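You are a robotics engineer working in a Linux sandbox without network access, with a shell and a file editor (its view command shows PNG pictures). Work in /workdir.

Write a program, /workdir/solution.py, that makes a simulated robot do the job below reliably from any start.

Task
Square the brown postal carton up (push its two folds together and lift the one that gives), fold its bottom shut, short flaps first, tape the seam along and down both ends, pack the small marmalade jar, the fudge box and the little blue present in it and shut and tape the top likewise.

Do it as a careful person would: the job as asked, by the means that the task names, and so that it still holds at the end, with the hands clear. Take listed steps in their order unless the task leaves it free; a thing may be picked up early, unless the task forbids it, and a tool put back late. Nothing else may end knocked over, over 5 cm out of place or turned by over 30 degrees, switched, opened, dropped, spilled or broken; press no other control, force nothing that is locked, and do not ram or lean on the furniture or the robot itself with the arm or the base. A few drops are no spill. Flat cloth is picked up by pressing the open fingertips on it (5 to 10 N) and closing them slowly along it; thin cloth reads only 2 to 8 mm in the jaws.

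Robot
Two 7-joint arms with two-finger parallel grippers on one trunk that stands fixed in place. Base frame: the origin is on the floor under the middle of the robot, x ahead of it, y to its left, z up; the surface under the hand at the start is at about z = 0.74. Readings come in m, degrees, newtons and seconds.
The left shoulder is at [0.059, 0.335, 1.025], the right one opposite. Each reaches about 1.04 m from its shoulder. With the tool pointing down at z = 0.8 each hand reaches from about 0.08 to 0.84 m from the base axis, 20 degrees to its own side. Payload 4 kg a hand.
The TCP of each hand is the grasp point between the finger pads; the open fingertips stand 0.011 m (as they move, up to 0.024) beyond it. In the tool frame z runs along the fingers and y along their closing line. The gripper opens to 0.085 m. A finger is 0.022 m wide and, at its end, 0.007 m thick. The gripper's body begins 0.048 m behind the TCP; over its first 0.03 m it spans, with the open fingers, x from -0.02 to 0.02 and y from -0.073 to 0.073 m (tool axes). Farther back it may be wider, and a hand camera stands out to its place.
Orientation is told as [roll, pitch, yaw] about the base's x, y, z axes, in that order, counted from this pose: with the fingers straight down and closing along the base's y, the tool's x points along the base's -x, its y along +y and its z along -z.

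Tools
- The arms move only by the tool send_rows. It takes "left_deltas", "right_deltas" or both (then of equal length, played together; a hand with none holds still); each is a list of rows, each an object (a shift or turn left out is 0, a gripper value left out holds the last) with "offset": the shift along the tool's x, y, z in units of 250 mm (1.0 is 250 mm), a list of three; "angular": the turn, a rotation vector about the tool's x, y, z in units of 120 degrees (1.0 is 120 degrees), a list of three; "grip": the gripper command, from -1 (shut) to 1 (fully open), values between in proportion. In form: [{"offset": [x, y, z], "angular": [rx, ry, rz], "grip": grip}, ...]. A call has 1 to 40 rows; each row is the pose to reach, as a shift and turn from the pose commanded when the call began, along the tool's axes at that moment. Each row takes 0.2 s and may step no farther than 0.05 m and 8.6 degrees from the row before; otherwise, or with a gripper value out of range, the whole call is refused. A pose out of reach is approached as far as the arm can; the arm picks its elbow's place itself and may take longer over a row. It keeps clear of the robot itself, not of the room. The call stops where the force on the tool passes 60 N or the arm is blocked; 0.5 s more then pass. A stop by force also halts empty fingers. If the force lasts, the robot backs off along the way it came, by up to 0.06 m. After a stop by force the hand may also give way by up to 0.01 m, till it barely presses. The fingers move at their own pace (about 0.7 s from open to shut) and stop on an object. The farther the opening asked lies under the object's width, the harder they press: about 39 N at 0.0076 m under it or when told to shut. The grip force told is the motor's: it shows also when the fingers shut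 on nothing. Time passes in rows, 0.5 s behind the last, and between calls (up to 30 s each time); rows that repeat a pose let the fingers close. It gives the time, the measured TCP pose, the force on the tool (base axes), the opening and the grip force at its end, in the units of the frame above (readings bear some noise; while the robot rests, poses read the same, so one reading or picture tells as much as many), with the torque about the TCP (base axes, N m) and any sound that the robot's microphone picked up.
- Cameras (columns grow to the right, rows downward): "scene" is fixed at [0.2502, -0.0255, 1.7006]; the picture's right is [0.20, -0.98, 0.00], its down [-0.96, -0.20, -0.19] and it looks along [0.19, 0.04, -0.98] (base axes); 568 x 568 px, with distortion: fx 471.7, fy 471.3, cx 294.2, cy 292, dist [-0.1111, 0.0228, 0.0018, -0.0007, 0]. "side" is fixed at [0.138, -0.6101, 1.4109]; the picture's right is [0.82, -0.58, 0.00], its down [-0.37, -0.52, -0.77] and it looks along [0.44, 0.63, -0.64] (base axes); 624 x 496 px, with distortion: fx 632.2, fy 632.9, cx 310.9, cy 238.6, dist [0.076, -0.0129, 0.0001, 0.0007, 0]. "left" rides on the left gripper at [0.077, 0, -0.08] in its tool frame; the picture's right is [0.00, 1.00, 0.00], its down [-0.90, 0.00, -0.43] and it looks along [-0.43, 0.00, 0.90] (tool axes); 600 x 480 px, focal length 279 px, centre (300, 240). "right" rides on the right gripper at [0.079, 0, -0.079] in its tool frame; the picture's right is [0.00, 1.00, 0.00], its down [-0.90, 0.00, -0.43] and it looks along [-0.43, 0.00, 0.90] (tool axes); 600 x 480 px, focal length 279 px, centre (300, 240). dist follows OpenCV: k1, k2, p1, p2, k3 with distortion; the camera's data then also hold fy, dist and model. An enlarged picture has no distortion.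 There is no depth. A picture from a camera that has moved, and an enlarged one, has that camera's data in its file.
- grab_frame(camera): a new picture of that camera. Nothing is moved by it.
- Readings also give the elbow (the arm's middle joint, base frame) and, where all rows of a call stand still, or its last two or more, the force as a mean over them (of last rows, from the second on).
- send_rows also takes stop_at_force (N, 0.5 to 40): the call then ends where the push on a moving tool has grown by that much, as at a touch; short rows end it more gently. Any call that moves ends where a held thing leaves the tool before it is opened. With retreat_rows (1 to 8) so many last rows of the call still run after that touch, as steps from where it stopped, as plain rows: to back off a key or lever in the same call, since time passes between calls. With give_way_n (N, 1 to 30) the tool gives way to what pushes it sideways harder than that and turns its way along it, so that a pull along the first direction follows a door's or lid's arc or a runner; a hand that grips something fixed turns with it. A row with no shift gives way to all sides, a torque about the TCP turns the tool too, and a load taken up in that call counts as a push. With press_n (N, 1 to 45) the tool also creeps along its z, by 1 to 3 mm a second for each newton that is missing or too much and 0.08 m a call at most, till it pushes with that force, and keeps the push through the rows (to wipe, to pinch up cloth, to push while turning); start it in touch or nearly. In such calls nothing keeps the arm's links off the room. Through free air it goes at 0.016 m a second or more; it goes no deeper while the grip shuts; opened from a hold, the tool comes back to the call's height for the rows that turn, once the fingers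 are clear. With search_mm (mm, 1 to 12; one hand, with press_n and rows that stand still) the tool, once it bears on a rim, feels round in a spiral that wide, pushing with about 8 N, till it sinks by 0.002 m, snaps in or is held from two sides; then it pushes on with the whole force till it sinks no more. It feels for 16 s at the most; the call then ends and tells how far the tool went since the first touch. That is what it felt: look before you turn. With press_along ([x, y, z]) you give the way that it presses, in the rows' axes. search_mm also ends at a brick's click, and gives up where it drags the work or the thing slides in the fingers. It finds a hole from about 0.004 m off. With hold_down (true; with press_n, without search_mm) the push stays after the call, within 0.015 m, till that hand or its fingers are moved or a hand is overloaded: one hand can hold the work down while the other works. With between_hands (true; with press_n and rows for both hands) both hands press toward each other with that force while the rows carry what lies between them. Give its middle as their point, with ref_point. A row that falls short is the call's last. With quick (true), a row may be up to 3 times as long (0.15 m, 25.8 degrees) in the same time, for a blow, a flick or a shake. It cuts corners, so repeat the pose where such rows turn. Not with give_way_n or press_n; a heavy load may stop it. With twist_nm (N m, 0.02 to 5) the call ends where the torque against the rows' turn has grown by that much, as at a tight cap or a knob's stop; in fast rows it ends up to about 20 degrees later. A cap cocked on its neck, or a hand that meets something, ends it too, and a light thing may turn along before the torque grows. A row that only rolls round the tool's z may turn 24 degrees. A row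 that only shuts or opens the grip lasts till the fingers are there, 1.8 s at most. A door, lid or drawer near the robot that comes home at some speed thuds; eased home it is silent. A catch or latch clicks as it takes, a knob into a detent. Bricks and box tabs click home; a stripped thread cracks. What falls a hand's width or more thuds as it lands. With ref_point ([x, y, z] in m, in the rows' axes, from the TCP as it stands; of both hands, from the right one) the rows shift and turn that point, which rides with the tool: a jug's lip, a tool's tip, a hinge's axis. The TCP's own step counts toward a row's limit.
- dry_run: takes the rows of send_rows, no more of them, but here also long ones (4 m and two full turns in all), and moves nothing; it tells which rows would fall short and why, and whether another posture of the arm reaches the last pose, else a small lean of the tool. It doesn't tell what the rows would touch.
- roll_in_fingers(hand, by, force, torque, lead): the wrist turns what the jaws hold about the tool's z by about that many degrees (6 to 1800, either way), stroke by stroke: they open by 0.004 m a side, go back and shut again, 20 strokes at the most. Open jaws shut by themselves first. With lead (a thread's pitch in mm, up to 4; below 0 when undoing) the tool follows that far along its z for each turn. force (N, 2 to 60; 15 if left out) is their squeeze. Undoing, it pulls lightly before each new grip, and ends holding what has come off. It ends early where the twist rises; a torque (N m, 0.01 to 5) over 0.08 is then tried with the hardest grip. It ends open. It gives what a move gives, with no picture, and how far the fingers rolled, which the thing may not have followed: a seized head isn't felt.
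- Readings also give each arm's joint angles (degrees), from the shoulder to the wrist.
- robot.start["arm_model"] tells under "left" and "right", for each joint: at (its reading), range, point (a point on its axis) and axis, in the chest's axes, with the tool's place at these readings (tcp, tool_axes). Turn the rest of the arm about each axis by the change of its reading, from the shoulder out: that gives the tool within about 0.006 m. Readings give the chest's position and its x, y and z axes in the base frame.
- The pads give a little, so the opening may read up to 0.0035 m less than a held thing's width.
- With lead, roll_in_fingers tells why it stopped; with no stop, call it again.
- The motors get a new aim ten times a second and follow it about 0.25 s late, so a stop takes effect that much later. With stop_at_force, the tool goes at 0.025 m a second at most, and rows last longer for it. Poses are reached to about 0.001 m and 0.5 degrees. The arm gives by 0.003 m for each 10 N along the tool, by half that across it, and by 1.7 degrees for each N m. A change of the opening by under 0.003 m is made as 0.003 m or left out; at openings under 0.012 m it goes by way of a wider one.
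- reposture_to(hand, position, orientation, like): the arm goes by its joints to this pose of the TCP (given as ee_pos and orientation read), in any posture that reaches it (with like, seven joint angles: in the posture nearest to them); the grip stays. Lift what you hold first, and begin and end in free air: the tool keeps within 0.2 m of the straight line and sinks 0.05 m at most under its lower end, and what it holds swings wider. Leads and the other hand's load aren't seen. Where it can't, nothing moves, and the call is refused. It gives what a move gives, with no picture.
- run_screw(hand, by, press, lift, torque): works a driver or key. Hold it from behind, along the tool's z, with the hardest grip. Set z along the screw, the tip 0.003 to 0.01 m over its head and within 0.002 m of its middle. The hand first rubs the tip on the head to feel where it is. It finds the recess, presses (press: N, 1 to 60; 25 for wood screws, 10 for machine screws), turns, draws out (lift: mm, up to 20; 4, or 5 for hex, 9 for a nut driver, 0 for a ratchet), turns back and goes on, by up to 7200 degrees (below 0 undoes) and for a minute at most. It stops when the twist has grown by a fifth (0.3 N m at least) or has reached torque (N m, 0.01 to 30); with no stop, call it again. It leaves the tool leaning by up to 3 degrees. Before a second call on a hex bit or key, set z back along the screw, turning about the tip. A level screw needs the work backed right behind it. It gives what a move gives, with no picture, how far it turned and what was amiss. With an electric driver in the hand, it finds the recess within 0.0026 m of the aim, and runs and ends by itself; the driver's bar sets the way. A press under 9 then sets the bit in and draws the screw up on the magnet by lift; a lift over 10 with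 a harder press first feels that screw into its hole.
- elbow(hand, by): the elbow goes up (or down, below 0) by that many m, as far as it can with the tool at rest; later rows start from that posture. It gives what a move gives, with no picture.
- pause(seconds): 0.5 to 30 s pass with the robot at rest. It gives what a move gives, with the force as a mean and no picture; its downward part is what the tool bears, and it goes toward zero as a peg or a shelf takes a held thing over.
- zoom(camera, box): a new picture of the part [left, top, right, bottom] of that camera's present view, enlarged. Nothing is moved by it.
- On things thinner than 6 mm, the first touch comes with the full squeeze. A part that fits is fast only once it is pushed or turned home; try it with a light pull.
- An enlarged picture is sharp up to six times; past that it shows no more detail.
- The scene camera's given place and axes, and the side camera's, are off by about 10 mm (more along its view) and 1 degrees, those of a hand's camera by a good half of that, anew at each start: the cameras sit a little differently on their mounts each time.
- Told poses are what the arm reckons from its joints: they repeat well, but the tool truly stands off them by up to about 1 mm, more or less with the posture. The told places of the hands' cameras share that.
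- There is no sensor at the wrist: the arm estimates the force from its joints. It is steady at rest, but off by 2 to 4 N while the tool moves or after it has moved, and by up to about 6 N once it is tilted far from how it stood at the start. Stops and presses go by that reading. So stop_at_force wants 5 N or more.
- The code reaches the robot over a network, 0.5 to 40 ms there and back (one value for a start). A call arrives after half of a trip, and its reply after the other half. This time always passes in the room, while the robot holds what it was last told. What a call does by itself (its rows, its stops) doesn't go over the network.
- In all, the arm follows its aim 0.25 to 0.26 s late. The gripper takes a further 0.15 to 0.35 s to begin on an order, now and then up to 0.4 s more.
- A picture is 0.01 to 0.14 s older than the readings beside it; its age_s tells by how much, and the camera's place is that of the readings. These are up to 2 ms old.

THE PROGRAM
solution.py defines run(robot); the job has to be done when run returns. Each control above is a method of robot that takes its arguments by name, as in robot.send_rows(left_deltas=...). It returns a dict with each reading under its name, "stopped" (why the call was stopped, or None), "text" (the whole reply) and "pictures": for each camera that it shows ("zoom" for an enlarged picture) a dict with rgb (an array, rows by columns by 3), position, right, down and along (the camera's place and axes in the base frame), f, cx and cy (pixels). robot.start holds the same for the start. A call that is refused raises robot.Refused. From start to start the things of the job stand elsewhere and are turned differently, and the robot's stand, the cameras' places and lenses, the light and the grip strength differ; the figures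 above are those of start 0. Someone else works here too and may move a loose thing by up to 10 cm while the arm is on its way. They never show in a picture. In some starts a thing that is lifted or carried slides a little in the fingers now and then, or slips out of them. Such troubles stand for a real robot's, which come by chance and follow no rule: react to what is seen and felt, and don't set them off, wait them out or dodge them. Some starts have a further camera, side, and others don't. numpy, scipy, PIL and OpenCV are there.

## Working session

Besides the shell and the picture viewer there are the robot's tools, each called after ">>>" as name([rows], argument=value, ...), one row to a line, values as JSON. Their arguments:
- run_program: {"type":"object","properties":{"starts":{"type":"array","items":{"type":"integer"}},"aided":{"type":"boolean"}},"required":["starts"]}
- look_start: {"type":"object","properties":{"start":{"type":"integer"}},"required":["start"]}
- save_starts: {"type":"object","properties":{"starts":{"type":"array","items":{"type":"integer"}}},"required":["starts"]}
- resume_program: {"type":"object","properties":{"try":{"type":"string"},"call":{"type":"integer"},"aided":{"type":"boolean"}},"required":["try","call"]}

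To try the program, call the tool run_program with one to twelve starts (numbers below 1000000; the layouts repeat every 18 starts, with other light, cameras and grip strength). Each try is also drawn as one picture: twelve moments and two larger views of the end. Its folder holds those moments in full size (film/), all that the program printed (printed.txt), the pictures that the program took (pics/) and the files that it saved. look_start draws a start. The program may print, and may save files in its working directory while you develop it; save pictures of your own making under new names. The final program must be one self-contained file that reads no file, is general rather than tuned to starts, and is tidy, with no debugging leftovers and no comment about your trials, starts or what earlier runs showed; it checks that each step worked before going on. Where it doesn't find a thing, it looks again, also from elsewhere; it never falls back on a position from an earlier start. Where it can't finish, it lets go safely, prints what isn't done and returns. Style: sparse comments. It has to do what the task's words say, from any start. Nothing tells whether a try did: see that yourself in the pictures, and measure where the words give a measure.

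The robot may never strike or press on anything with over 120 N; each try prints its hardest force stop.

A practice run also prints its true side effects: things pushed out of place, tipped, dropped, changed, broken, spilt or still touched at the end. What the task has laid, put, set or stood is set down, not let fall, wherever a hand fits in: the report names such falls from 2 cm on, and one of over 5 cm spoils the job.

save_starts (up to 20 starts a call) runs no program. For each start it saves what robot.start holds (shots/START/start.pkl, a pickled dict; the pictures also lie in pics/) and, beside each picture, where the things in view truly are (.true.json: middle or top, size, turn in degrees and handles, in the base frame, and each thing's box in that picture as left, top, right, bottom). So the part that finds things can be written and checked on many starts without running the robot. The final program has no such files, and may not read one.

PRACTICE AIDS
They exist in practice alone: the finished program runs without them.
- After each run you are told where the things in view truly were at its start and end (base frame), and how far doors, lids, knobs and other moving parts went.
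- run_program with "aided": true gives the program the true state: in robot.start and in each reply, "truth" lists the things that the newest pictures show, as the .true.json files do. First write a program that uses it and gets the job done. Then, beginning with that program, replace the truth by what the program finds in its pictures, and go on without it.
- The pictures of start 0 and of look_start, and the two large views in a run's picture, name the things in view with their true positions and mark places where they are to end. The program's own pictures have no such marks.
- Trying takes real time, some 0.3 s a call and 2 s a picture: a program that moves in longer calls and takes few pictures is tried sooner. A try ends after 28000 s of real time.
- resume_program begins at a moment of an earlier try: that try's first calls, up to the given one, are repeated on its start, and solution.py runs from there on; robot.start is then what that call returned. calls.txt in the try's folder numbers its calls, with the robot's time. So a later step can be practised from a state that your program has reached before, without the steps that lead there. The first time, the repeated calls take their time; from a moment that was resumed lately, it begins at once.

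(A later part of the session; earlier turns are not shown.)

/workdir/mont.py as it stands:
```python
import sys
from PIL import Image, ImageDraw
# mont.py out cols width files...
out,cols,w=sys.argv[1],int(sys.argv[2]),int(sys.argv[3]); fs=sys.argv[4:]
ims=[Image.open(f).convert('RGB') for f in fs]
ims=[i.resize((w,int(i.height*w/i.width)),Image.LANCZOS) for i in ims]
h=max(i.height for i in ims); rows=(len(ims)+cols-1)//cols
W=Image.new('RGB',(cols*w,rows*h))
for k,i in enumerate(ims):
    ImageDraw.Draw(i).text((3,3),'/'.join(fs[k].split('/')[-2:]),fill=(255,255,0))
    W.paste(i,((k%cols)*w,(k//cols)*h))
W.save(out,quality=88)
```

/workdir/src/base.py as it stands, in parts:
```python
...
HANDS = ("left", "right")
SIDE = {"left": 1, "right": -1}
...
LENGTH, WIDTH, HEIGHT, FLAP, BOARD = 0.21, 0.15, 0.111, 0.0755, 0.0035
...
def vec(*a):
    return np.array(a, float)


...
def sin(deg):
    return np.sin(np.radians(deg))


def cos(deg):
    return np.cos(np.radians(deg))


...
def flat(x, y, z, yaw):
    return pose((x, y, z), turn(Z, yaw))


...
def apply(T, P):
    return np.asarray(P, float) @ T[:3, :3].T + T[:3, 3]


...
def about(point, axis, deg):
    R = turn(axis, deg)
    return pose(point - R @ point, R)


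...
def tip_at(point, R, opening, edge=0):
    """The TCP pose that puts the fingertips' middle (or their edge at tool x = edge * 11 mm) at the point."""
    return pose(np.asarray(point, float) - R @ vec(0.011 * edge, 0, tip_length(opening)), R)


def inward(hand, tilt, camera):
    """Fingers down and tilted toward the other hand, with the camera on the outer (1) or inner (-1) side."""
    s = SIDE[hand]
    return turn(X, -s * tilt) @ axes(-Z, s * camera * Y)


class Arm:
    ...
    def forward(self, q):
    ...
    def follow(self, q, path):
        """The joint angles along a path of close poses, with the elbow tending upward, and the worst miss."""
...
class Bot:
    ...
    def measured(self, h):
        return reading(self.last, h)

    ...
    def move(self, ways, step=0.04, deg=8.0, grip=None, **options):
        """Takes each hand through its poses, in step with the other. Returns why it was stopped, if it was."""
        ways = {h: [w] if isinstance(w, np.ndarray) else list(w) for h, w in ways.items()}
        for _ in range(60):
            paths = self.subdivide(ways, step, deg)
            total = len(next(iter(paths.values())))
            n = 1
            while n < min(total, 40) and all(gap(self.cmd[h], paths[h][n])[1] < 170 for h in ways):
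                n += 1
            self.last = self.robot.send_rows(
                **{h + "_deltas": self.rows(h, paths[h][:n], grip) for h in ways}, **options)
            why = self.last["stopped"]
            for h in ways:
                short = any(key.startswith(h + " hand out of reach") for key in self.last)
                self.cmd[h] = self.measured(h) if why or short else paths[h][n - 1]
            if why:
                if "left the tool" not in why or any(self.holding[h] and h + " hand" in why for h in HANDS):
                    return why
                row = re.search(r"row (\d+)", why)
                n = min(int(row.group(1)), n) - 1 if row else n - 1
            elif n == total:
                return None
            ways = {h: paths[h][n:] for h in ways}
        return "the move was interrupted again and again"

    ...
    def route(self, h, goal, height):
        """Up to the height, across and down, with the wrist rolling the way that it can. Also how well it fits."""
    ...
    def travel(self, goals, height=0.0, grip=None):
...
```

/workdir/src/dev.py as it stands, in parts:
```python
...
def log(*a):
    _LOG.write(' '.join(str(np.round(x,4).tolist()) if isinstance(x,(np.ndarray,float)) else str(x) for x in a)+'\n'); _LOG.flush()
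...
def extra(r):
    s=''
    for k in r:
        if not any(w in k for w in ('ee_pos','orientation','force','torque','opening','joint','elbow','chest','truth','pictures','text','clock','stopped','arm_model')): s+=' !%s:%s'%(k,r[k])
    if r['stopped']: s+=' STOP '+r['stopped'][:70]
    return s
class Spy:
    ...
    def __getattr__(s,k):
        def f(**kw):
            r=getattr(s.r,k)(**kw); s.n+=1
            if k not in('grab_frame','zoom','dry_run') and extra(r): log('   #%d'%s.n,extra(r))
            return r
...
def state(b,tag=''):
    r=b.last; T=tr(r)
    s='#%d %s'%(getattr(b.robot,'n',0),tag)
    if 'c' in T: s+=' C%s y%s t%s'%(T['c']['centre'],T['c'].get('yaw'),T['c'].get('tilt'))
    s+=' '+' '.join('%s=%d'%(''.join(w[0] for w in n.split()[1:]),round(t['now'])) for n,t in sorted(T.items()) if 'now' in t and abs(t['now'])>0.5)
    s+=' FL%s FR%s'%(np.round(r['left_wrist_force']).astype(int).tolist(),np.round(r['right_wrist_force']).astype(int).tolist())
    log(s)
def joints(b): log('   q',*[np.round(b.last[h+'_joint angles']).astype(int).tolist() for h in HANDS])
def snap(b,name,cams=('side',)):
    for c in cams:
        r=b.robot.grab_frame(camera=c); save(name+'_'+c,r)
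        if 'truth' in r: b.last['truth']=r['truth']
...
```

```bash
cd /workdir; cat runs/015*/log.txt runs/015*/printed.txt
```

```text
['stopped', 'text', 'clock', 'left_ee_pos', 'left_orientation', 'left_wrist_force', 'left_torque', 'left_opening', 'left_finger_force', 'left_joint angles', 'left_elbow', 'right_ee_pos', 'right_orientation', 'right_wrist_force', 'right_torque', 'right_opening', 'right_finger_force', 'right_joint angles', 'right_elbow', 'chest position', 'chest axes', 'taken', 'truth', 'pictures', 'arm_model']
   q [42, 69, -27, 2, 14, 111, -78] [12, -1, 2, 122, -5, 48, -156]
   #2  !left hand out of reach, approached as far as the arm can:row 1 (row 1: joint 4 at its end (1 is at the shoulder); short by 0.028 m and 0.0 degrees)
   q [4, 53, -94, 98, 71, 70, 133] [3, 3, 19, 127, -26, 47, -85]
#4  C[0.315, -0.051, 0.871] y-127.0 t90 btf=1 bw=93 ftf=1 lbf=103 lw=87 rbf=101 rw=87 FL[2, 0, 2] FR[1, 0, 1]
#5 0 C[0.315, -0.051, 0.871] y-127.0 t90 btf=1 bw=93 ftf=1 lbf=103 lw=87 rbf=101 rw=87 FL[0, 2, 1] FR[2, 0, 0]
#6 10 C[0.315, -0.051, 0.871] y-127.0 t90 btf=1 bw=93 ftf=1 lbf=103 lw=87 rbf=101 rw=87 FL[-1, 0, 0] FR[2, -2, 1]
#7 30 C[0.343, -0.045, 0.871] y-135.0 t90 btf=1 bw=92 ftf=1 lbf=103 lw=88 rbf=101 rw=88 FL[1, 0, 1] FR[0, -3, 1]
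#8 60 C[0.398, -0.031, 0.872] y-151.0 t90 bbf=-3 bw=89 ftf=1 lbf=103 ltf=1 lw=91 rbf=101 rw=91 FL[0, 2, 3] FR[0, -4, 3]
#9 75 C[0.407, -0.032, 0.876] y-152.0 t92 bbf=-3 bw=88 ftf=1 lbf=103 ltf=1 lw=92 rbf=101 rw=92 FL[-1, 5, 6] FR[0, -10, 9]
#10 90 C[0.414, -0.033, 0.876] y-152.0 t92 bbf=2 btf=2 bw=88 ftf=1 lbf=103 ltf=1 lw=92 rbf=101 rw=92 FL[-2, 4, 5] FR[2, -4, 3]
#12  C[0.424, -0.027, 0.876] y-152.0 t92 bbf=2 btf=2 bw=93 ftf=1 lbf=103 ltf=1 lw=87 rbf=101 rw=87 FL[-2, 5, 5] FR[3, -4, 3]
#15  C[0.415, -0.026, 0.871] y-154.0 t90 btf=1 bw=93 fbf=-1 ftf=1 lbf=103 ltf=1 lw=87 rbf=101 rw=87 FL[1, 0, 1] FR[1, 0, -1]
```

View /workdir/runs/015_start11/film.png

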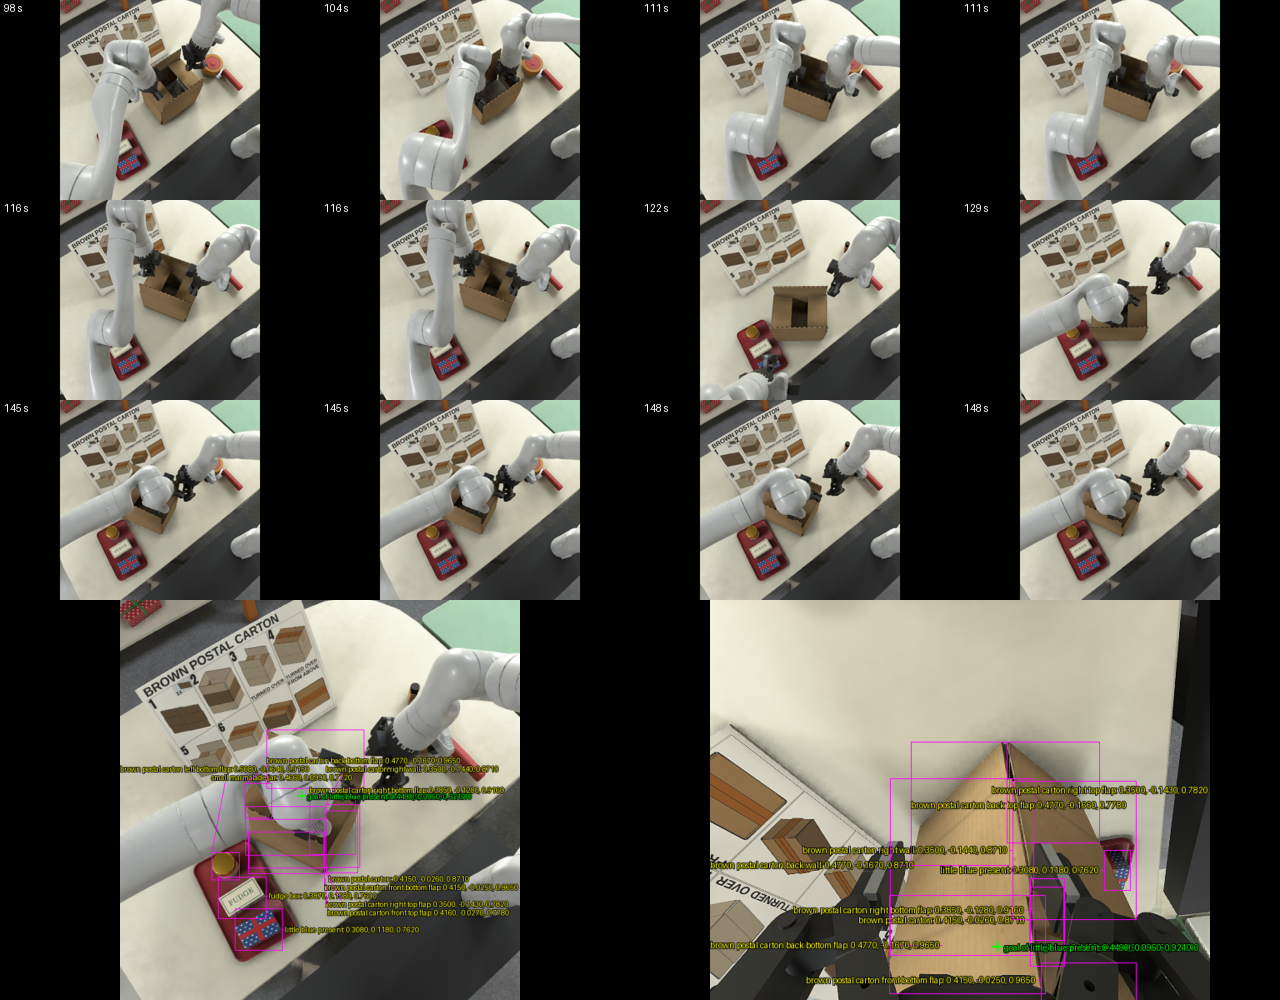

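```bash
cd /workdir; cat > t1.py <<'E'
exec(open('src/base.py').read())
import pickle,time
s=pickle.load(open('shots/11/start.pkl','rb'))
class R: start=s
b=Bot(R)
q=np.array([42, 69, -27, 2, 14, 111, -78.]);a=b.arms['left']
T=a.forward(q)[0]; print(T.round(3), np.linalg.norm(apply(T,a.wrist)-a.shoulder))
b.cmd['left']=T; b.last=dict(s); b.last['left_joint angles']=q
zh=FLAP+HEIGHT
F=flat(0.4425,-0.2115,0.74,30)
def long(a,r,off=0.0):
        return {h:F@tip_at((0,SIDE[h]*(WIDTH/2-r*sin(a)+(BOARD+off)*cos(a)),zh+r*cos(a)+(BOARD+off)*sin(a)),inward(h,25,1),0.07,np.interp(a,[60,70],[-1,1])) for h in HANDS}
G=long(0,0.06,0.03)['left']; print(G.round(3))
t=time.time();fit,parts=b.route('left',G,1.06);print(time.time()-t,fit,[len(p) for p in parts])
qq,m=a.follow(q,sum(parts,[])); print(qq.round(),m)
E
python3 t1.py
```

```text
[[ 0.842  0.513 -0.167  0.516]
 [ 0.498 -0.858 -0.124 -0.172]
 [-0.207  0.021 -0.978  0.982]
 [ 0.     0.     0.     1.   ]] 0.7384064341014643
[[-0.453  0.866  0.211  0.38 ]
 [ 0.785  0.5   -0.366 -0.103]
 [-0.423  0.    -0.906  0.997]
 [ 0.     0.     0.     1.   ]]
0.019171953201293945 7.6705787435419674 [3, 14, 2]
[[  39.   60.  -25.   19.   10.  104.  -80.]
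 [  37.   54.  -23.   27.    6.  102.  -81.]
 [  37.   49.  -20.   32.    3.  102.  -81.]
 [  38.   45.  -16.   39.   -0.   96.  -86.]
 [  39.   42.  -12.   45.   -3.   92.  -91.]
 [  41.   38.   -7.   50.   -6.   87.  -96.]
 [  43.   35.   -2.   55.   -9.   84. -100.]
 [  45.   33.    0.   60.  -10.   80. -106.]
 [  46.   31.    1.   64.  -10.   76. -112.]
 [  46.   28.    1.   68.  -10.   72. -119.]
 [  47.   26.    1.   72.   -9.   69. -126.]
 [  48.   24.    1.   76.   -9.   65. -132.]
 [  48.   22.    1.   79.   -8.   62. -139.]
 [  49.   20.    1.   83.   -8.   58. -146.]
 [  50.   18.    1.   86.   -7.   55. -153.]
 [  51.   17.    1.   89.   -6.   52. -161.]
 [  52.   15.    1.   92.   -5.   49. -168.]
 [  51.   16.    0.   96.   -5.   43. -168.]
 [  51.   18.   -0.  100.   -6.   37. -167.]] 7.374948069045123e-05
```

```bash
cd /workdir
cat > src/x1.py <<'E'

def path(*keys): return {h:[k[h] for k in keys] for h in keys[0]}
def run(robot):
    b=Bot(Spy(robot))
    snap(b,'s',('scene',)); joints(b)
    zh=FLAP+HEIGHT
    F=flat(0.4425,-0.2115,0.74,30)
    def long(a,r,off=0.0):
        return {h:F@tip_at((0,SIDE[h]*(WIDTH/2-r*sin(a)+(BOARD+off)*cos(a)),zh+r*cos(a)+(BOARD+off)*sin(a)),inward(h,40,-1),0.07,np.interp(a,[45,55],[1,-1])) for h in HANDS}
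    b.travel(long(0,0.06,0.03),1.06,grip=0.07); joints(b); state(b)
    for a in (0,10,30,60,75,90):
        b.move(long(a,np.interp(a,[40,70],[0.06,0.04])),step=0.006); state(b,a)
    snap(b,'c')
    b.last=b.robot.pause(seconds=10); state(b)
    b.move(path(*[long(a,np.interp(a,[40,70],[0.06,0.04])) for a in (70,60,30)]),step=0.006); snap(b,'d',('side','scene')); state(b)
E
cat src/base.py src/dev.py src/x1.py > solution.py
```

```text
(no output)
```

>>> resume_program(try="014_start11", call=68, aided=true)

```text
start 11: the program ran to its end; ended at 155 s after 16 calls; force stops 0; side effects: none; picture: runs/016_start11/film.png
truly, at the start (base frame, m): brown postal carton middle [0.4, -0.115, 0.742], turned -90.0 degrees; small marmalade jar middle [0.466, 0.098, 0.772], turned -97.0 degrees; brown postal carton inside top [0.35, -0.115, 0.818], turned -90.0 degrees; fudge box middle [0.387, 0.108, 0.76], turned -94.0 degrees; little blue present middle [0.308, 0.118, 0.762], turned -99.0 degrees; brown postal carton back top flap middle [0.494, -0.265, 0.751], turned to 0.0 degrees (shut 90.0, open 0.0); brown postal carton right top flap middle [0.49, -0.295, 0.744], turned to -0.0 degrees (shut 90.0, open 0.0); brown postal carton back wall middle [0.4, -0.265, 0.751], turned to 178.0 degrees (shut 90.0, open 0.0); brown postal carton right wall middle [0.4, -0.295, 0.744], turned to 2.0 degrees (shut 90.0, open 0.0); red present tray middle [0.387, 0.108, 0.746], turned -97.0 degrees; brown postal carton front top flap middle [0.494, -0.115, 0.742], turned to 0.0 degrees (shut 90.0, open 0.0); brown postal carton left top flap middle [0.49, -0.085, 0.748], turned to 0.0 degrees (shut 90.0, open 0.0); brown postal carton back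 bottom flap middle [0.306, -0.265, 0.751], turned to 0.0 degrees (shut 90.0, open 0.0); brown postal carton left wall middle [0.4, -0.085, 0.748], turned to 2.0 degrees (shut 90.0, open 0.0); brown postal carton right bottom flap middle [0.31, -0.295, 0.744], turned to -0.0 degrees (shut 90.0, open 0.0); carton leaflet middle [0.76, -0.17, 0.873], turned -90.0 degrees
truly, at the end (base frame, m): brown postal carton middle [0.419, -0.06, 0.87], turned -143.0 degrees; small marmalade jar middle [0.466, 0.098, 0.772], turned -97.0 degrees; brown postal carton inside top [0.466, -0.121, 0.92], turned -143.0 degrees; fudge box middle [0.387, 0.108, 0.76], turned -94.0 degrees; little blue present middle [0.308, 0.118, 0.762], turned -99.0 degrees; brown postal carton right bottom flap middle [0.409, -0.166, 0.915], turned to 101.0 degrees (shut 90.0, open 0.0); brown postal carton front bottom flap middle [0.436, -0.082, 0.952], turned to 46.8 degrees (shut 90.0, open 0.0); brown postal carton back bottom flap middle [0.507, -0.186, 0.965], turned to -0.1 degrees (shut 90.0, open 0.0); brown postal carton right wall middle [0.378, -0.188, 0.871], turned to 87.4 degrees (shut 90.0, open 0.0); brown postal carton back wall middle [0.507, -0.186, 0.871], turned to 92.6 degrees (shut 90.0, open 0.0); brown postal carton left bottom flap middle [0.517, -0.079, 0.914], turned to 102.6 degrees (shut 90.0, open 0.0); brown postal carton left wall middle [0.548, -0.059, 0.871], turned to 87.4 degrees (shut 90.0, open 0.0); brown postal carton right top flap middle [0.378, -0.189, 0.781], turned to -0.8 degrees (shut 90.0, open 0.0); brown postal carton back top flap middle [0.508, -0.187, 0.778], turned to -0.3 degrees (shut 90.0, open 0.0); brown postal carton front top flap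 middle [0.415, -0.054, 0.777], turned to -12.6 degrees (shut 90.0, open 0.0); brown postal carton left top flap middle [0.549, -0.059, 0.781], turned to -0.3 degrees (shut 90.0, open 0.0)
truly, parts that move: brown postal carton back top flap turns from 90 (shut) to 0 (open) degrees: 0 at the start, -3.2 to 10.2 on the way, -0.3 at the end; brown postal carton right top flap turns from 90 (shut) to 0 (open) degrees: -0 at the start, -15.1 to -0 on the way, -0.8 at the end; brown postal carton back wall turns from 90 (shut) to 0 (open) degrees: 178 at the start, 87.5 to 178 on the way, 92.6 at the end; brown postal carton right wall turns from 90 (shut) to 0 (open) degrees: 2 at the start, 2 to 92.5 on the way, 87.4 at the end; brown postal carton front top flap turns from 90 (shut) to 0 (open) degrees: 0 at the start, -27.2 to 1.1 on the way, -12.6 at the end; brown postal carton left top flap turns from 90 (shut) to 0 (open) degrees: 0 at the start, -0.3 to 12.9 on the way, -0.3 at the end; brown postal carton back bottom flap turns from 90 (shut) to 0 (open) degrees: 0 at the start, -0.1 to 0 on the way, -0.1 at the end; brown postal carton left wall turns from 90 (shut) to 0 (open) degrees: 2 at the start, 2 to 92.5 on the way, 87.4 at the end
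```

```bash
cd /workdir; cat runs/016*/log.txt runs/016*/printed.txt; python3 mont.py v/a.jpg 2 624 runs/016*/[cd]_side.png
```

```text
   q [42, 69, -27, 2, 14, 111, -78] [12, -1, 2, 122, -5, 48, -156]
   #2  !left hand out of reach, approached as far as the arm can:row 1 (row 1: joint 4 at its end (1 is at the shoulder); short by 0.028 m and 0.0 degrees)
   q [18, 18, -39, 116, 30, 12, -20] [26, -12, -16, 138, 24, 37, -109]
#3  C[0.4, -0.126, 0.871] y-145.0 t86 btf=1 bw=93 fbf=-1 ftf=1 lbf=103 lw=87 rbf=101 rw=87 FL[2, 1, 1] FR[-7, -5, 25]
#4 0 C[0.43, -0.152, 0.867] y-146.0 t88 btf=1 bw=93 fbf=-15 ftf=-22 lbf=103 ltf=1 lw=87 rbf=101 rtf=-3 rw=87 FL[-2, 5, 1] FR[-6, -3, 28]
#5 10 C[0.433, -0.152, 0.867] y-147.0 t88 btf=1 bw=93 fbf=-8 ftf=-22 lbf=103 ltf=3 lw=87 rbf=101 rtf=-5 rw=87 FL[-2, 7, 0] FR[-9, -6, 38]
#6 30 C[0.445, -0.145, 0.865] y-147.0 t87 btf=1 bw=93 fbf=11 ftf=-27 lbf=103 ltf=13 lw=87 rbf=101 rtf=-15 rw=87 FL[0, 8, 2] FR[1, -12, 51]
#7 60 C[0.432, -0.114, 0.867] y-153.0 t89 btf=10 bw=93 fbf=61 ftf=-21 lbf=103 lw=87 rbf=101 rtf=-1 rw=87 FL[-6, 4, 5] FR[4, -7, 11]
#8 75 C[0.428, -0.107, 0.87] y-154.0 t89 btf=2 bw=92 fbf=73 ftf=-13 lbf=103 lw=88 rbf=101 rtf=-1 rw=88 FL[-4, 5, 10] FR[7, -12, 16]
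   #9  STOP stopped in row 2 (left hand): the held thing left the tool; the comman
   #10  STOP stopped in row 1 (left hand): the held thing left the tool; the comman
   #11  !right hand out of reach, approached as far as the arm can:row 3 (row 3: joint 4 at its end (1 is at the shoulder); short by 0.003 m and 8.0 degrees)
#11 90 C[0.427, -0.1, 0.87] y-155.0 t90 btf=-1 bw=88 fbf=82 ftf=-12 lbf=103 lw=92 rbf=101 rtf=-1 rw=92 FL[0, 6, 8] FR[1, -8, -1]
#13  C[0.427, -0.1, 0.87] y-155.0 t90 btf=-1 bw=88 fbf=82 ftf=-12 lbf=103 lw=92 rbf=101 rtf=-1 rw=92 FL[0, 6, 8] FR[2, -8, -1]
#16  C[0.419, -0.06, 0.87] y-143.0 t90 bw=93 fbf=47 ftf=-13 lbf=103 lw=87 rbf=101 rtf=-1 rw=87 FL[1, -1, 1] FR[-1, -2, 0]
```

View /workdir/v/a.jpg

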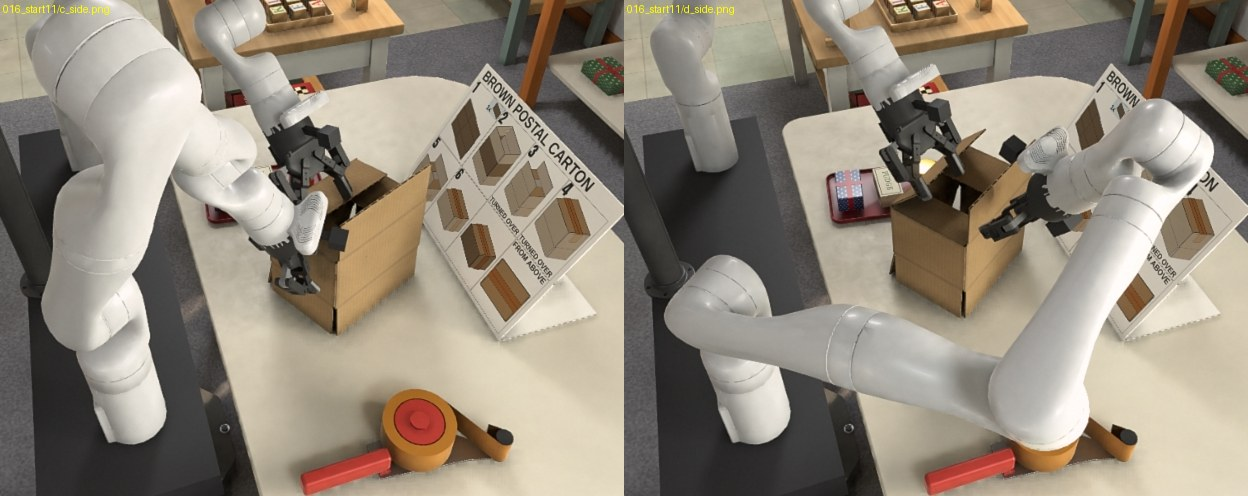

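```bash
cd /workdir
python3 - <<'E'
s=open('src/base.py').read()
a=s.index('            why = self.last["stopped"]'); e=s.index('            ways = {h: paths[h][n:] for h in ways}')
s=s[:a]+'''            short = next((self.last[key] for key in self.last if "out of reach" in key), None)
            why = self.last["stopped"]
            for h in ways:
                self.cmd[h] = self.measured(h) if why or short else paths[h][n - 1]
            if why:
                if "left the tool" not in why or any(self.holding[h] and h + " hand" in why for h in HANDS):
                    return why
                row = re.search(r"row (\\d+)", why)
                n = min(int(row.group(1)), n) - 1 if row else n - 1
            elif short:
                n = int(re.search(r"row (\\d+)", short).group(1))
                misses += 1
                if n == total or misses > 3:
                    return "out of reach: " + short
            elif n == total:
                return None
'''+s[e:]
s=s.replace('''        for _ in range(60):
            paths''','''        misses = 0
        for _ in range(60):
            paths''')
open('src/base.py','w').write(s)
s=open('src/dev.py').read()
s=s.replace("log('   #%d'%s.n,extra(r))","log('   #%d'%s.n,extra(r)); open('texts.txt','a').write(r['text'][:600]+'\\n\\n')")
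open('src/dev.py','w').write(s)
E
cat src/base.py src/dev.py src/x1.py > solution.py
```

```text
(no output)
```

>>> resume_program(try="014_start11", call=68, aided=true)

```text
start 11: the program ran to its end; ended at 157 s after 38 calls; force stops 0; side effects: parcel front bottom is still touched; picture: runs/017_start11/film.png
truly, at the start (base frame, m): brown postal carton middle [0.4, -0.115, 0.742], turned -90.0 degrees; small marmalade jar middle [0.466, 0.098, 0.772], turned -97.0 degrees; brown postal carton inside top [0.35, -0.115, 0.818], turned -90.0 degrees; fudge box middle [0.387, 0.108, 0.76], turned -94.0 degrees; little blue present middle [0.308, 0.118, 0.762], turned -99.0 degrees; brown postal carton back top flap middle [0.494, -0.265, 0.751], turned to 0.0 degrees (shut 90.0, open 0.0); brown postal carton right top flap middle [0.49, -0.295, 0.744], turned to -0.0 degrees (shut 90.0, open 0.0); brown postal carton back wall middle [0.4, -0.265, 0.751], turned to 178.0 degrees (shut 90.0, open 0.0); brown postal carton right wall middle [0.4, -0.295, 0.744], turned to 2.0 degrees (shut 90.0, open 0.0); red present tray middle [0.387, 0.108, 0.746], turned -97.0 degrees; brown postal carton front top flap middle [0.494, -0.115, 0.742], turned to 0.0 degrees (shut 90.0, open 0.0); brown postal carton left top flap middle [0.49, -0.085, 0.748], turned to 0.0 degrees (shut 90.0, open 0.0); brown postal carton back bottom flap middle [0.306, -0.265, 0.751], turned to 0.0 degrees (shut 90.0, open 0.0); brown postal carton left wall middle [0.4, -0.085, 0.748], turned to 2.0 degrees (shut 90.0, open 0.0); brown postal carton right bottom flap middle [0.31, -0.295, 0.744], turned to -0.0 degrees (shut 90.0, open 0.0); carton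 leaflet middle [0.76, -0.17, 0.873], turned -90.0 degrees
truly, at the end (base frame, m): brown postal carton middle [0.417, -0.197, 0.869], turned -135.0 degrees; small marmalade jar middle [0.466, 0.098, 0.772], turned -97.0 degrees; brown postal carton inside top [0.471, -0.251, 0.92], turned -135.0 degrees; fudge box middle [0.387, 0.108, 0.76], turned -94.0 degrees; little blue present middle [0.308, 0.118, 0.762], turned -99.0 degrees; brown postal carton front bottom flap middle [0.398, -0.178, 0.953], turned to -43.0 degrees (shut 90.0, open 0.0); brown postal carton right bottom flap middle [0.422, -0.3, 0.914], turned to 101.1 degrees (shut 90.0, open 0.0); brown postal carton back bottom flap middle [0.52, -0.3, 0.964], turned to 11.4 degrees (shut 90.0, open 0.0); brown postal carton left bottom flap middle [0.52, -0.202, 0.913], turned to 103.1 degrees (shut 90.0, open 0.0); brown postal carton back wall middle [0.525, -0.306, 0.871], turned to 90.2 degrees (shut 90.0, open 0.0); brown postal carton right wall middle [0.396, -0.327, 0.87], turned to 89.8 degrees (shut 90.0, open 0.0); brown postal carton left wall middle [0.547, -0.176, 0.87], turned to 89.8 degrees (shut 90.0, open 0.0); brown postal carton front top flap middle [0.41, -0.19, 0.777], turned to -15.2 degrees (shut 90.0, open 0.0); brown postal carton right top flap middle [0.397, -0.327, 0.78], turned to 1.2 degrees (shut 90.0, open 0.0); brown postal carton back top flap middle [0.521, -0.302, 0.777], turned to 9.8 degrees (shut 90.0, open 0.0); brown postal carton left top flap middle [0.548, -0.176, 0.78], turned to -1.0 degrees (shut 90.0, open 0.0)
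truly, parts that move: brown postal carton back top flap turns from 90 (shut) to 0 (open) degrees: 0 at the start, 0 to 19.2 on the way, 9.8 at the end; brown postal carton right top flap turns from 90 (shut) to 0 (open) degrees: -0 at the start, -0 to 3 on the way, 1.2 at the end; brown postal carton back wall turns from 90 (shut) to 0 (open) degrees: 178 at the start, 87.5 to 178 on the way, 90.2 at the end; brown postal carton right wall turns from 90 (shut) to 0 (open) degrees: 2 at the start, 2 to 92.5 on the way, 89.8 at the end; brown postal carton front top flap turns from 90 (shut) to 0 (open) degrees: 0 at the start, -15.2 to 1.1 on the way, -15.2 at the end; brown postal carton left top flap turns from 90 (shut) to 0 (open) degrees: 0 at the start, -1.5 to 0 on the way, -1 at the end; brown postal carton back bottom flap turns from 90 (shut) to 0 (open) degrees: 0 at the start, -16.6 to 34 on the way, 11.4 at the end; brown postal carton left wall turns from 90 (shut) to 0 (open) degrees: 2 at the start, 2 to 92.5 on the way, 89.8 at the end
```

```bash
cd /workdir; cat runs/017*/log.txt runs/017*/printed.txt; head -c 1500 runs/017*/texts.txt; python3 mont.py v/a.jpg 2 624 runs/017*/[cd]_side.png
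```

```text
   q [42, 69, -27, 2, 14, 111, -78] [12, -1, 2, 122, -5, 48, -156]
   #2  !left hand out of reach, approached as far as the arm can:row 1 (row 1: joint 4 at its end (1 is at the shoulder); short by 0.028 m and 0.0 degrees)
   #3  !left hand out of reach, approached as far as the arm can:row 1 (row 1: joint 4 at its end (1 is at the shoulder); short by 0.022 m and 0.0 degrees)
   #4  !left hand out of reach, approached as far as the arm can:row 1 (row 1: joint 4 at its end (1 is at the shoulder); short by 0.02 m and 0.0 degrees)
   #5  !left hand out of reach, approached as far as the arm can:row 1 (row 1: joint 4 at its end (1 is at the shoulder); short by 0.041 m and 0.0 degrees)
   q [42, 68, -26, 1, 14, 113, -78] [12, -5, 2, 115, -4, 59, -158]
#5  C[0.404, -0.145, 0.871] y-150.0 t90 btf=1 bw=92 ftf=1 lbf=103 lw=88 rbf=101 rw=88 FL[3, 0, 1] FR[2, 0, -2]
   #6  !right hand out of reach, approached as far as the arm can:row 20 (row 20: joint 6, 7 at its end (1 is at the shoulder); short by 0.006 m and 5.0 degrees)
   #7  !right hand out of reach, approached as far as the arm can:row 1 (row 1: joint 6, 7 at its end (1 is at the shoulder); short by 0.004 m and 3.0 degrees)
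   #8  !right hand out of reach, approached as far as the arm can:row 1 (row 1: joint 6, 7 at its end (1 is at the shoulder); short by 0.004 m and 3.0 degrees)
   #9  !right hand out of reach, approached as far as the arm can:row 1 (row 1: joint 6, 7 at its end (1 is at the shoulder); short by 0.004 m and 2.0 degrees)
#9 0 C[0.389, -0.148, 0.871] y-135.0 t90 bbf=-15 bw=93 fbf=-16 ftf=1 lbf=103 lw=87 rbf=101 rw=87 FL[3, -5, 4] FR[-2, 2, 8]
   #10  !right hand out of reach, approached as far as the arm can:row 1 (row 1: joint 6, 7 at its end (1 is at the shoulder); short by 0.005 m and 4.0 degrees)
   #11  !right hand out of reach, approached as far as the arm can:row 1 (row 1: joint 6, 7 at its end (1 is at the shoulder); short by 0.005 m and 4.0 degrees)
   #12  !right hand out of reach, approached as far as the arm can:row 1 (row 1: joint 6, 7 at its end (1 is at the shoulder); short by 0.005 m and 4.0 degrees)
   #13  !right hand out of reach, approached as far as the arm can:row 1 (row 1: joint 6, 7 at its end (1 is at the shoulder); short by 0.005 m and 3.0 degrees)
#13 10 C[0.387, -0.148, 0.871] y-135.0 t90 bbf=-17 bw=93 fbf=-20 ftf=1 lbf=103 lw=87 rbf=101 rw=87 FL[4, -2, 5] FR[-2, 2, 7]
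   #14  !right hand out of reach, approached as far as the arm can:row 1 (row 1: joint 6, 7 at its end (1 is at the shoulder); short by 0.006 m and 4.0 degrees)
   #15  !right hand out of reach, approached as far as the arm can:row 1 (row 1: joint 6, 7 at its end (1 is at the shoulder); short by 0.004 m and 2.0 degrees)
   #16  !right hand out of reach, approached as far as the arm can:row 1 (row 1: joint 6, 7 at its end (1 is at the shoulder); short by 0.004 m and 2.0 degrees)
   #17  !right hand out of reach, approached as far as the arm can:row 1 (row 1: joint 6, 7 at its end (1 is at the shoulder); short by 0.004 m and 2.0 degrees)
#17 30 C[0.386, -0.149, 0.871] y-134.0 t90 bbf=-16 btf=1 bw=93 fbf=-18 lbf=103 lw=87 rbf=101 rw=87 FL[1, 1, 5] FR[-2, 0, 7]
   #18  !right hand out of reach, approached as far as the arm can:row 1 (row 1: joint 6, 7 at its end (1 is at the shoulder); short by 0.004 m and 1.0 degrees)
   #19  !right hand out of reach, approached as far as the arm can:row 1 (row 1: joint 6, 7 at its end (1 is at the shoulder); short by 0.003 m and 1.0 degrees)
   #20  !right hand out of reach, approached as far as the arm can:row 1 (row 1: joint 6, 7 at its end (1 is at the shoulder); short by 0.003 m and 1.0 degrees)
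   #21  !right hand out of reach, approached as far as the arm can:row 1 (row 1: joint 6, 7 at its end (1 is at the shoulder); short by 0.003 m and 1.0 degrees)
#21 60 C[0.386, -0.151, 0.871] y-135.0 t90 bbf=-13 btf=1 bw=91 fbf=-14 lbf=103 lw=89 rbf=101 rw=89 FL[4, 6, 16] FR[1, -2, 20]
   #22  !right hand out of reach, approached as far as the arm can:row 1 (row 1: joint 6, 7 at its end (1 is at the shoulder); short by 0.003 m and 1.0 degrees)
   #23  !right hand out of reach, approached as far as the arm can:row 2 (row 2: joint 6, 7 at its end (1 is at the shoulder); short by 0.006 m and 2.0 degrees)
   #24  !right hand out of reach, approached as far as the arm can:row 2 (row 2: joint 6, 7 at its end (1 is at the shoulder); short by 0.005 m and 1.0 degrees)
   #25  !right hand out of reach, approached as far as the arm can:row 1 (row 1: joint 6, 7 at its end (1 is at the shoulder); short by 0.004 m and 1.0 degrees)
#25 75 C[0.405, -0.184, 0.871] y-137.0 t91 bbf=23 btf=19 bw=88 fbf=-42 ftf=-5 lbf=103 ltf=-1 lw=92 rbf=101 rtf=3 rw=92 FL[-2, 4, 11] FR[-2, 2, 24]
   #26  !right hand out of reach, approached as far as the arm can:row 1 (row 1: joint 6, 7 at its end (1 is at the shoulder); short by 0.003 m and 1.0 degrees)
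   #27  !right hand out of reach, approached as far as the arm can:row 1 (row 1: joint 6, 7 at its end (1 is at the shoulder); short by 0.003 m and 1.0 degrees)
   #28  !right hand out of reach, approached as far as the arm can:row 1 (row 1: joint 6, 7 at its end (1 is at the shoulder); short by 0.005 m and 2.0 degrees)
   #29  !right hand out of reach, approached as far as the arm can:row 1 (row 1: joint 6, 7 at its end (1 is at the shoulder); short by 0.005 m and 2.0 degrees) STOP stopped in row 2 (right hand): the held thing left the tool; the comma
   #30  !right hand out of reach, approached as far as the arm can:row 1 (row 1: joint 6, 7 at its end (1 is at the shoulder); short by 0.005 m and 2.0 degrees)
#30 90 C[0.414, -0.194, 0.87] y-135.0 t90 bbf=11 btf=6 bw=90 fbf=-43 ftf=-12 lbf=103 ltf=-1 lw=90 rbf=101 rtf=1 rw=90 FL[-1, 1, 9] FR[1, -1, 3]
#32  C[0.414, -0.194, 0.87] y-135.0 t90 bbf=11 btf=6 bw=90 fbf=-43 ftf=-12 lbf=103 ltf=-1 lw=90 rbf=101 rtf=1 rw=90 FL[-1, 1, 9] FR[1, -2, 2]
   #33  !right hand out of reach, approached as far as the arm can:row 1 (row 1: joint 6, 7 at its end (1 is at the shoulder); short by 0.005 m and 2.0 degrees)
   #34  !right hand out of reach, approached as far as the arm can:row 1 (row 1: joint 6, 7 at its end (1 is at the shoulder); short by 0.005 m and 2.0 degrees)
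   #35  !right hand out of reach, approached as far as the arm can:row 1 (row 1: joint 6, 7 at its end (1 is at the shoulder); short by 0.005 m and 2.0 degrees)
   #36  !right hand out of reach, approached as far as the arm can:row 1 (row 1: joint 6, 7 at its end (1 is at the shoulder); short by 0.005 m and 2.0 degrees)
#38  C[0.417, -0.197, 0.869] y-135.0 t89 bbf=11 btf=10 bw=90 fbf=-43 ftf=-15 lbf=103 ltf=-1 lw=90 rbf=101 rtf=1 rw=90 FL[-1, 3, 15] FR[1, -1, 3]
clock: 117.2
left_ee_pos: [0.5129, -0.1698, 0.9784]
left_orientation: [0.3, -11.6, -150.0]
left_wrist_force: [1.0, -1.5, 1.8]
left_torque: [0.16, 0.1, 0.03]
left_opening: 0.07
left_finger_force: 0.0
left_joint angles: [42.3, 69.1, -26.6, 2.4, 14.2, 111.4, -77.5]
left_elbow: [0.3539, 0.0709, 1.178]
left hand out of reach, approached as far as the arm can: row 1 (row 1: joint 4 at its end (1 is at the shoulder); short by 0.028 m and 0.0 degrees)
right_ee_pos: [0.3673, -0.2548, 1.0066]
right_orientation: [-0.1, -11.5, 29.8]
right_wrist_force: [1.3, -0.1, -0.6]
right_torque: [0.13, 0.11, 0.01]
rig

clock: 118.0
left_ee_pos: [0.512, -0.1689, 0.9838]
left_orientation: [0.4, -11.5, -150.0]
left_wrist_force: [0.8, -0.6, 0.7]
left_torque: [-0.01, -0.16, -0.02]
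left_opening: 0.07
left_finger_force: 0.0
left_joint angles: [42.5, 69.1, -26.5, 1.1, 14.2, 112.4, -77.4]
left_elbow: [0.353, 0.069, 1.177]
left hand out of reach, approached as far as the arm can: row 1 (row 1: joint 4 at its end (1 is at the shoulder); short by 0.022 m and 0.0 degrees)
right_ee_pos: [0.3677, -0.2544, 1.0199]
right_orientation: [0.4, -11.3, 30.2]
right_wrist_force: [0.7, -0.8, -0.1]
right_torque: [0.13, 0.11, -0.1]
rig

clock: 118.7
left_ee_pos: [0.5112, -0.1681, 0.9877]
left_orientation: [0.5, -11.5, -150.0]
left_wrist_force: [2.0, -0.2, -1.0]
left_torque: [-0.07, 0.14, -0.14]
left_opening: 0.07
left_finger_force: 0.1
left_joint angles: [42.5, 68.8, -26.4, 1.1, 14.2, 112.6, -77.5]
left_elbow: [0.3519, 0.0702, 
```

View /workdir/v/a.jpg

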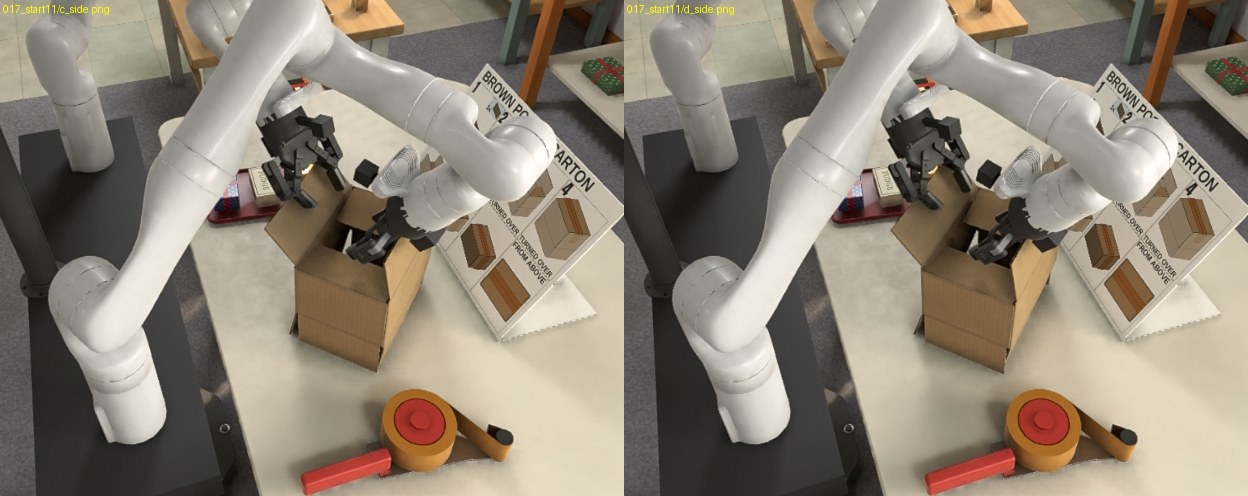

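```bash
cd /workdir; sed -i 's|                    return "out of reach: " + short|                    raise Trouble("a pose is out of reach: " + short)|' src/base.py
python3 - <<'E'
s=open('src/x1.py').read()
s=s.replace("    b.travel(long(0","""    L=b.cmd['left']; b.move({'left':about(L[:3,3],vec(-0.74,-0.67,0),30)@L}); joints(b)
    b.travel(long(0""")
open('src/x1.py','w').write(s)
E
cat src/base.py src/dev.py src/x1.py > solution.py
```

```text
(no output)
```

>>> resume_program(try="014_start11", call=68, aided=true)

```text
start 11: the program ran to its end; ended at 149 s after 15 calls; force stops 0; side effects: none; picture: runs/018_start11/film.png
truly, at the start (base frame, m): brown postal carton middle [0.4, -0.115, 0.742], turned -90.0 degrees; small marmalade jar middle [0.466, 0.098, 0.772], turned -97.0 degrees; brown postal carton inside top [0.35, -0.115, 0.818], turned -90.0 degrees; fudge box middle [0.387, 0.108, 0.76], turned -94.0 degrees; little blue present middle [0.308, 0.118, 0.762], turned -99.0 degrees; brown postal carton back top flap middle [0.494, -0.265, 0.751], turned to 0.0 degrees (shut 90.0, open 0.0); brown postal carton right top flap middle [0.49, -0.295, 0.744], turned to -0.0 degrees (shut 90.0, open 0.0); brown postal carton back wall middle [0.4, -0.265, 0.751], turned to 178.0 degrees (shut 90.0, open 0.0); brown postal carton right wall middle [0.4, -0.295, 0.744], turned to 2.0 degrees (shut 90.0, open 0.0); red present tray middle [0.387, 0.108, 0.746], turned -97.0 degrees; brown postal carton front top flap middle [0.494, -0.115, 0.742], turned to 0.0 degrees (shut 90.0, open 0.0); brown postal carton left top flap middle [0.49, -0.085, 0.748], turned to 0.0 degrees (shut 90.0, open 0.0); brown postal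 carton back bottom flap middle [0.306, -0.265, 0.751], turned to 0.0 degrees (shut 90.0, open 0.0); brown postal carton left wall middle [0.4, -0.085, 0.748], turned to 2.0 degrees (shut 90.0, open 0.0); brown postal carton right bottom flap middle [0.31, -0.295, 0.744], turned to -0.0 degrees (shut 90.0, open 0.0); carton leaflet middle [0.76, -0.17, 0.873], turned -90.0 degrees
truly, at the end (base frame, m): brown postal carton middle [0.406, -0.146, 0.871], turned -150.0 degrees; small marmalade jar middle [0.466, 0.098, 0.772], turned -97.0 degrees; brown postal carton inside top [0.445, -0.213, 0.921], turned -150.0 degrees; fudge box middle [0.387, 0.108, 0.76], turned -94.0 degrees; little blue present middle [0.308, 0.118, 0.762], turned -99.0 degrees; brown postal carton front bottom flap middle [0.42, -0.17, 0.953], turned to 46.9 degrees (shut 90.0, open 0.0); brown postal carton back bottom flap middle [0.463, -0.258, 0.952], turned to 48.6 degrees (shut 90.0, open 0.0); brown postal carton back wall middle [0.477, -0.283, 0.871], turned to 92.6 degrees (shut 90.0, open 0.0); brown postal carton left bottom flap middle [0.501, -0.178, 0.914], turned to 103.2 degrees (shut 90.0, open 0.0); brown postal carton right bottom flap middle [0.382, -0.25, 0.916], turned to 101.2 degrees (shut 90.0, open 0.0); brown postal carton left wall middle [0.535, -0.162, 0.871], turned to 87.4 degrees (shut 90.0, open 0.0); brown postal carton right wall middle [0.349, -0.267, 0.871], turned to 87.4 degrees (shut 90.0, open 0.0); brown postal carton front top flap middle [0.407, -0.146, 0.778], turned to 0.5 degrees (shut 90.0, open 0.0); brown postal carton back top flap middle [0.476, -0.282, 0.778], turned to 1.5 degrees (shut 90.0, open 0.0); brown postal carton left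 top flap middle [0.535, -0.162, 0.782], turned to -0.0 degrees (shut 90.0, open 0.0); brown postal carton right top flap middle [0.349, -0.267, 0.782], turned to 0.0 degrees (shut 90.0, open 0.0)
truly, parts that move: brown postal carton back top flap turns from 90 (shut) to 0 (open) degrees: 0 at the start, 0 to 1.9 on the way, 1.5 at the end; brown postal carton right top flap turns from 90 (shut) to 0 (open) degrees: -0 at the start, -0 to -0 on the way, 0 at the end; brown postal carton back wall turns from 90 (shut) to 0 (open) degrees: 178 at the start, 92.2 to 178 on the way, 92.6 at the end; brown postal carton right wall turns from 90 (shut) to 0 (open) degrees: 2 at the start, 2 to 87.8 on the way, 87.4 at the end; brown postal carton front top flap turns from 90 (shut) to 0 (open) degrees: 0 at the start, 0 to 1.1 on the way, 0.5 at the end; brown postal carton left top flap turns from 90 (shut) to 0 (open) degrees: 0 at the start, 0 to 0 on the way, -0 at the end; brown postal carton back bottom flap turns from 90 (shut) to 0 (open) degrees: 0 at the start, 0 to 83.5 on the way, 48.6 at the end; brown postal carton left wall turns from 90 (shut) to 0 (open) degrees: 2 at the start, 2 to 87.8 on the way, 87.4 at the end
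```

```bash
cd /workdir; cat runs/018*/log.txt runs/018*/printed.txt; python3 mont.py v/a.jpg 2 624 runs/018*/[cd]_side.png
```

```text
   q [42, 69, -27, 2, 14, 111, -78] [12, -1, 2, 122, -5, 48, -156]
   q [23, 40, -34, 74, 13, 43, -80] [12, -1, 2, 122, -5, 48, -156]
   q [14, 19, -44, 115, 38, 13, -27] [-28, 43, -21, 70, -16, 96, 131]
#4  C[0.403, -0.144, 0.871] y-149.0 t90 btf=1 bw=93 ftf=1 lbf=103 lw=87 rbf=101 rw=87 FL[0, -1, 1] FR[1, -2, 1]
#5 0 C[0.405, -0.145, 0.871] y-150.0 t90 btf=1 bw=93 ftf=1 lbf=103 lw=87 rbf=101 rw=87 FL[0, 0, 1] FR[0, -1, 0]
#6 10 C[0.406, -0.145, 0.871] y-150.0 t90 bbf=8 btf=1 bw=93 fbf=9 ftf=1 lbf=103 lw=87 rbf=101 rw=87 FL[-2, 4, 2] FR[2, -6, 1]
#7 30 C[0.406, -0.145, 0.871] y-150.0 t90 bbf=27 btf=1 bw=92 fbf=27 ftf=1 lbf=103 lw=88 rbf=101 rw=88 FL[-3, 6, 4] FR[3, -8, 3]
#8 60 C[0.406, -0.146, 0.871] y-150.0 t90 bbf=54 btf=1 bw=93 fbf=55 ftf=1 lbf=103 lw=87 rbf=101 rw=87 FL[-2, 8, 4] FR[3, -8, 5]
#9 75 C[0.407, -0.146, 0.871] y-150.0 t90 bbf=69 btf=2 bw=93 fbf=65 lbf=103 lw=87 rbf=101 rw=87 FL[4, -1, 10] FR[-1, -2, 9]
#10 90 C[0.406, -0.146, 0.871] y-150.0 t90 bbf=83 btf=2 bw=93 fbf=80 lbf=103 lw=87 rbf=101 rw=87 FL[3, -2, 9] FR[-1, 2, 9]
#12  C[0.406, -0.146, 0.871] y-150.0 t90 bbf=84 btf=2 bw=93 fbf=81 lbf=103 lw=87 rbf=101 rw=87 FL[3, -2, 8] FR[-1, 2, 8]
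#15  C[0.406, -0.146, 0.871] y-150.0 t90 bbf=49 btf=2 bw=93 fbf=47 lbf=103 lw=87 rbf=101 rw=87 FL[0, -1, 0] FR[-1, -2, 3]
```

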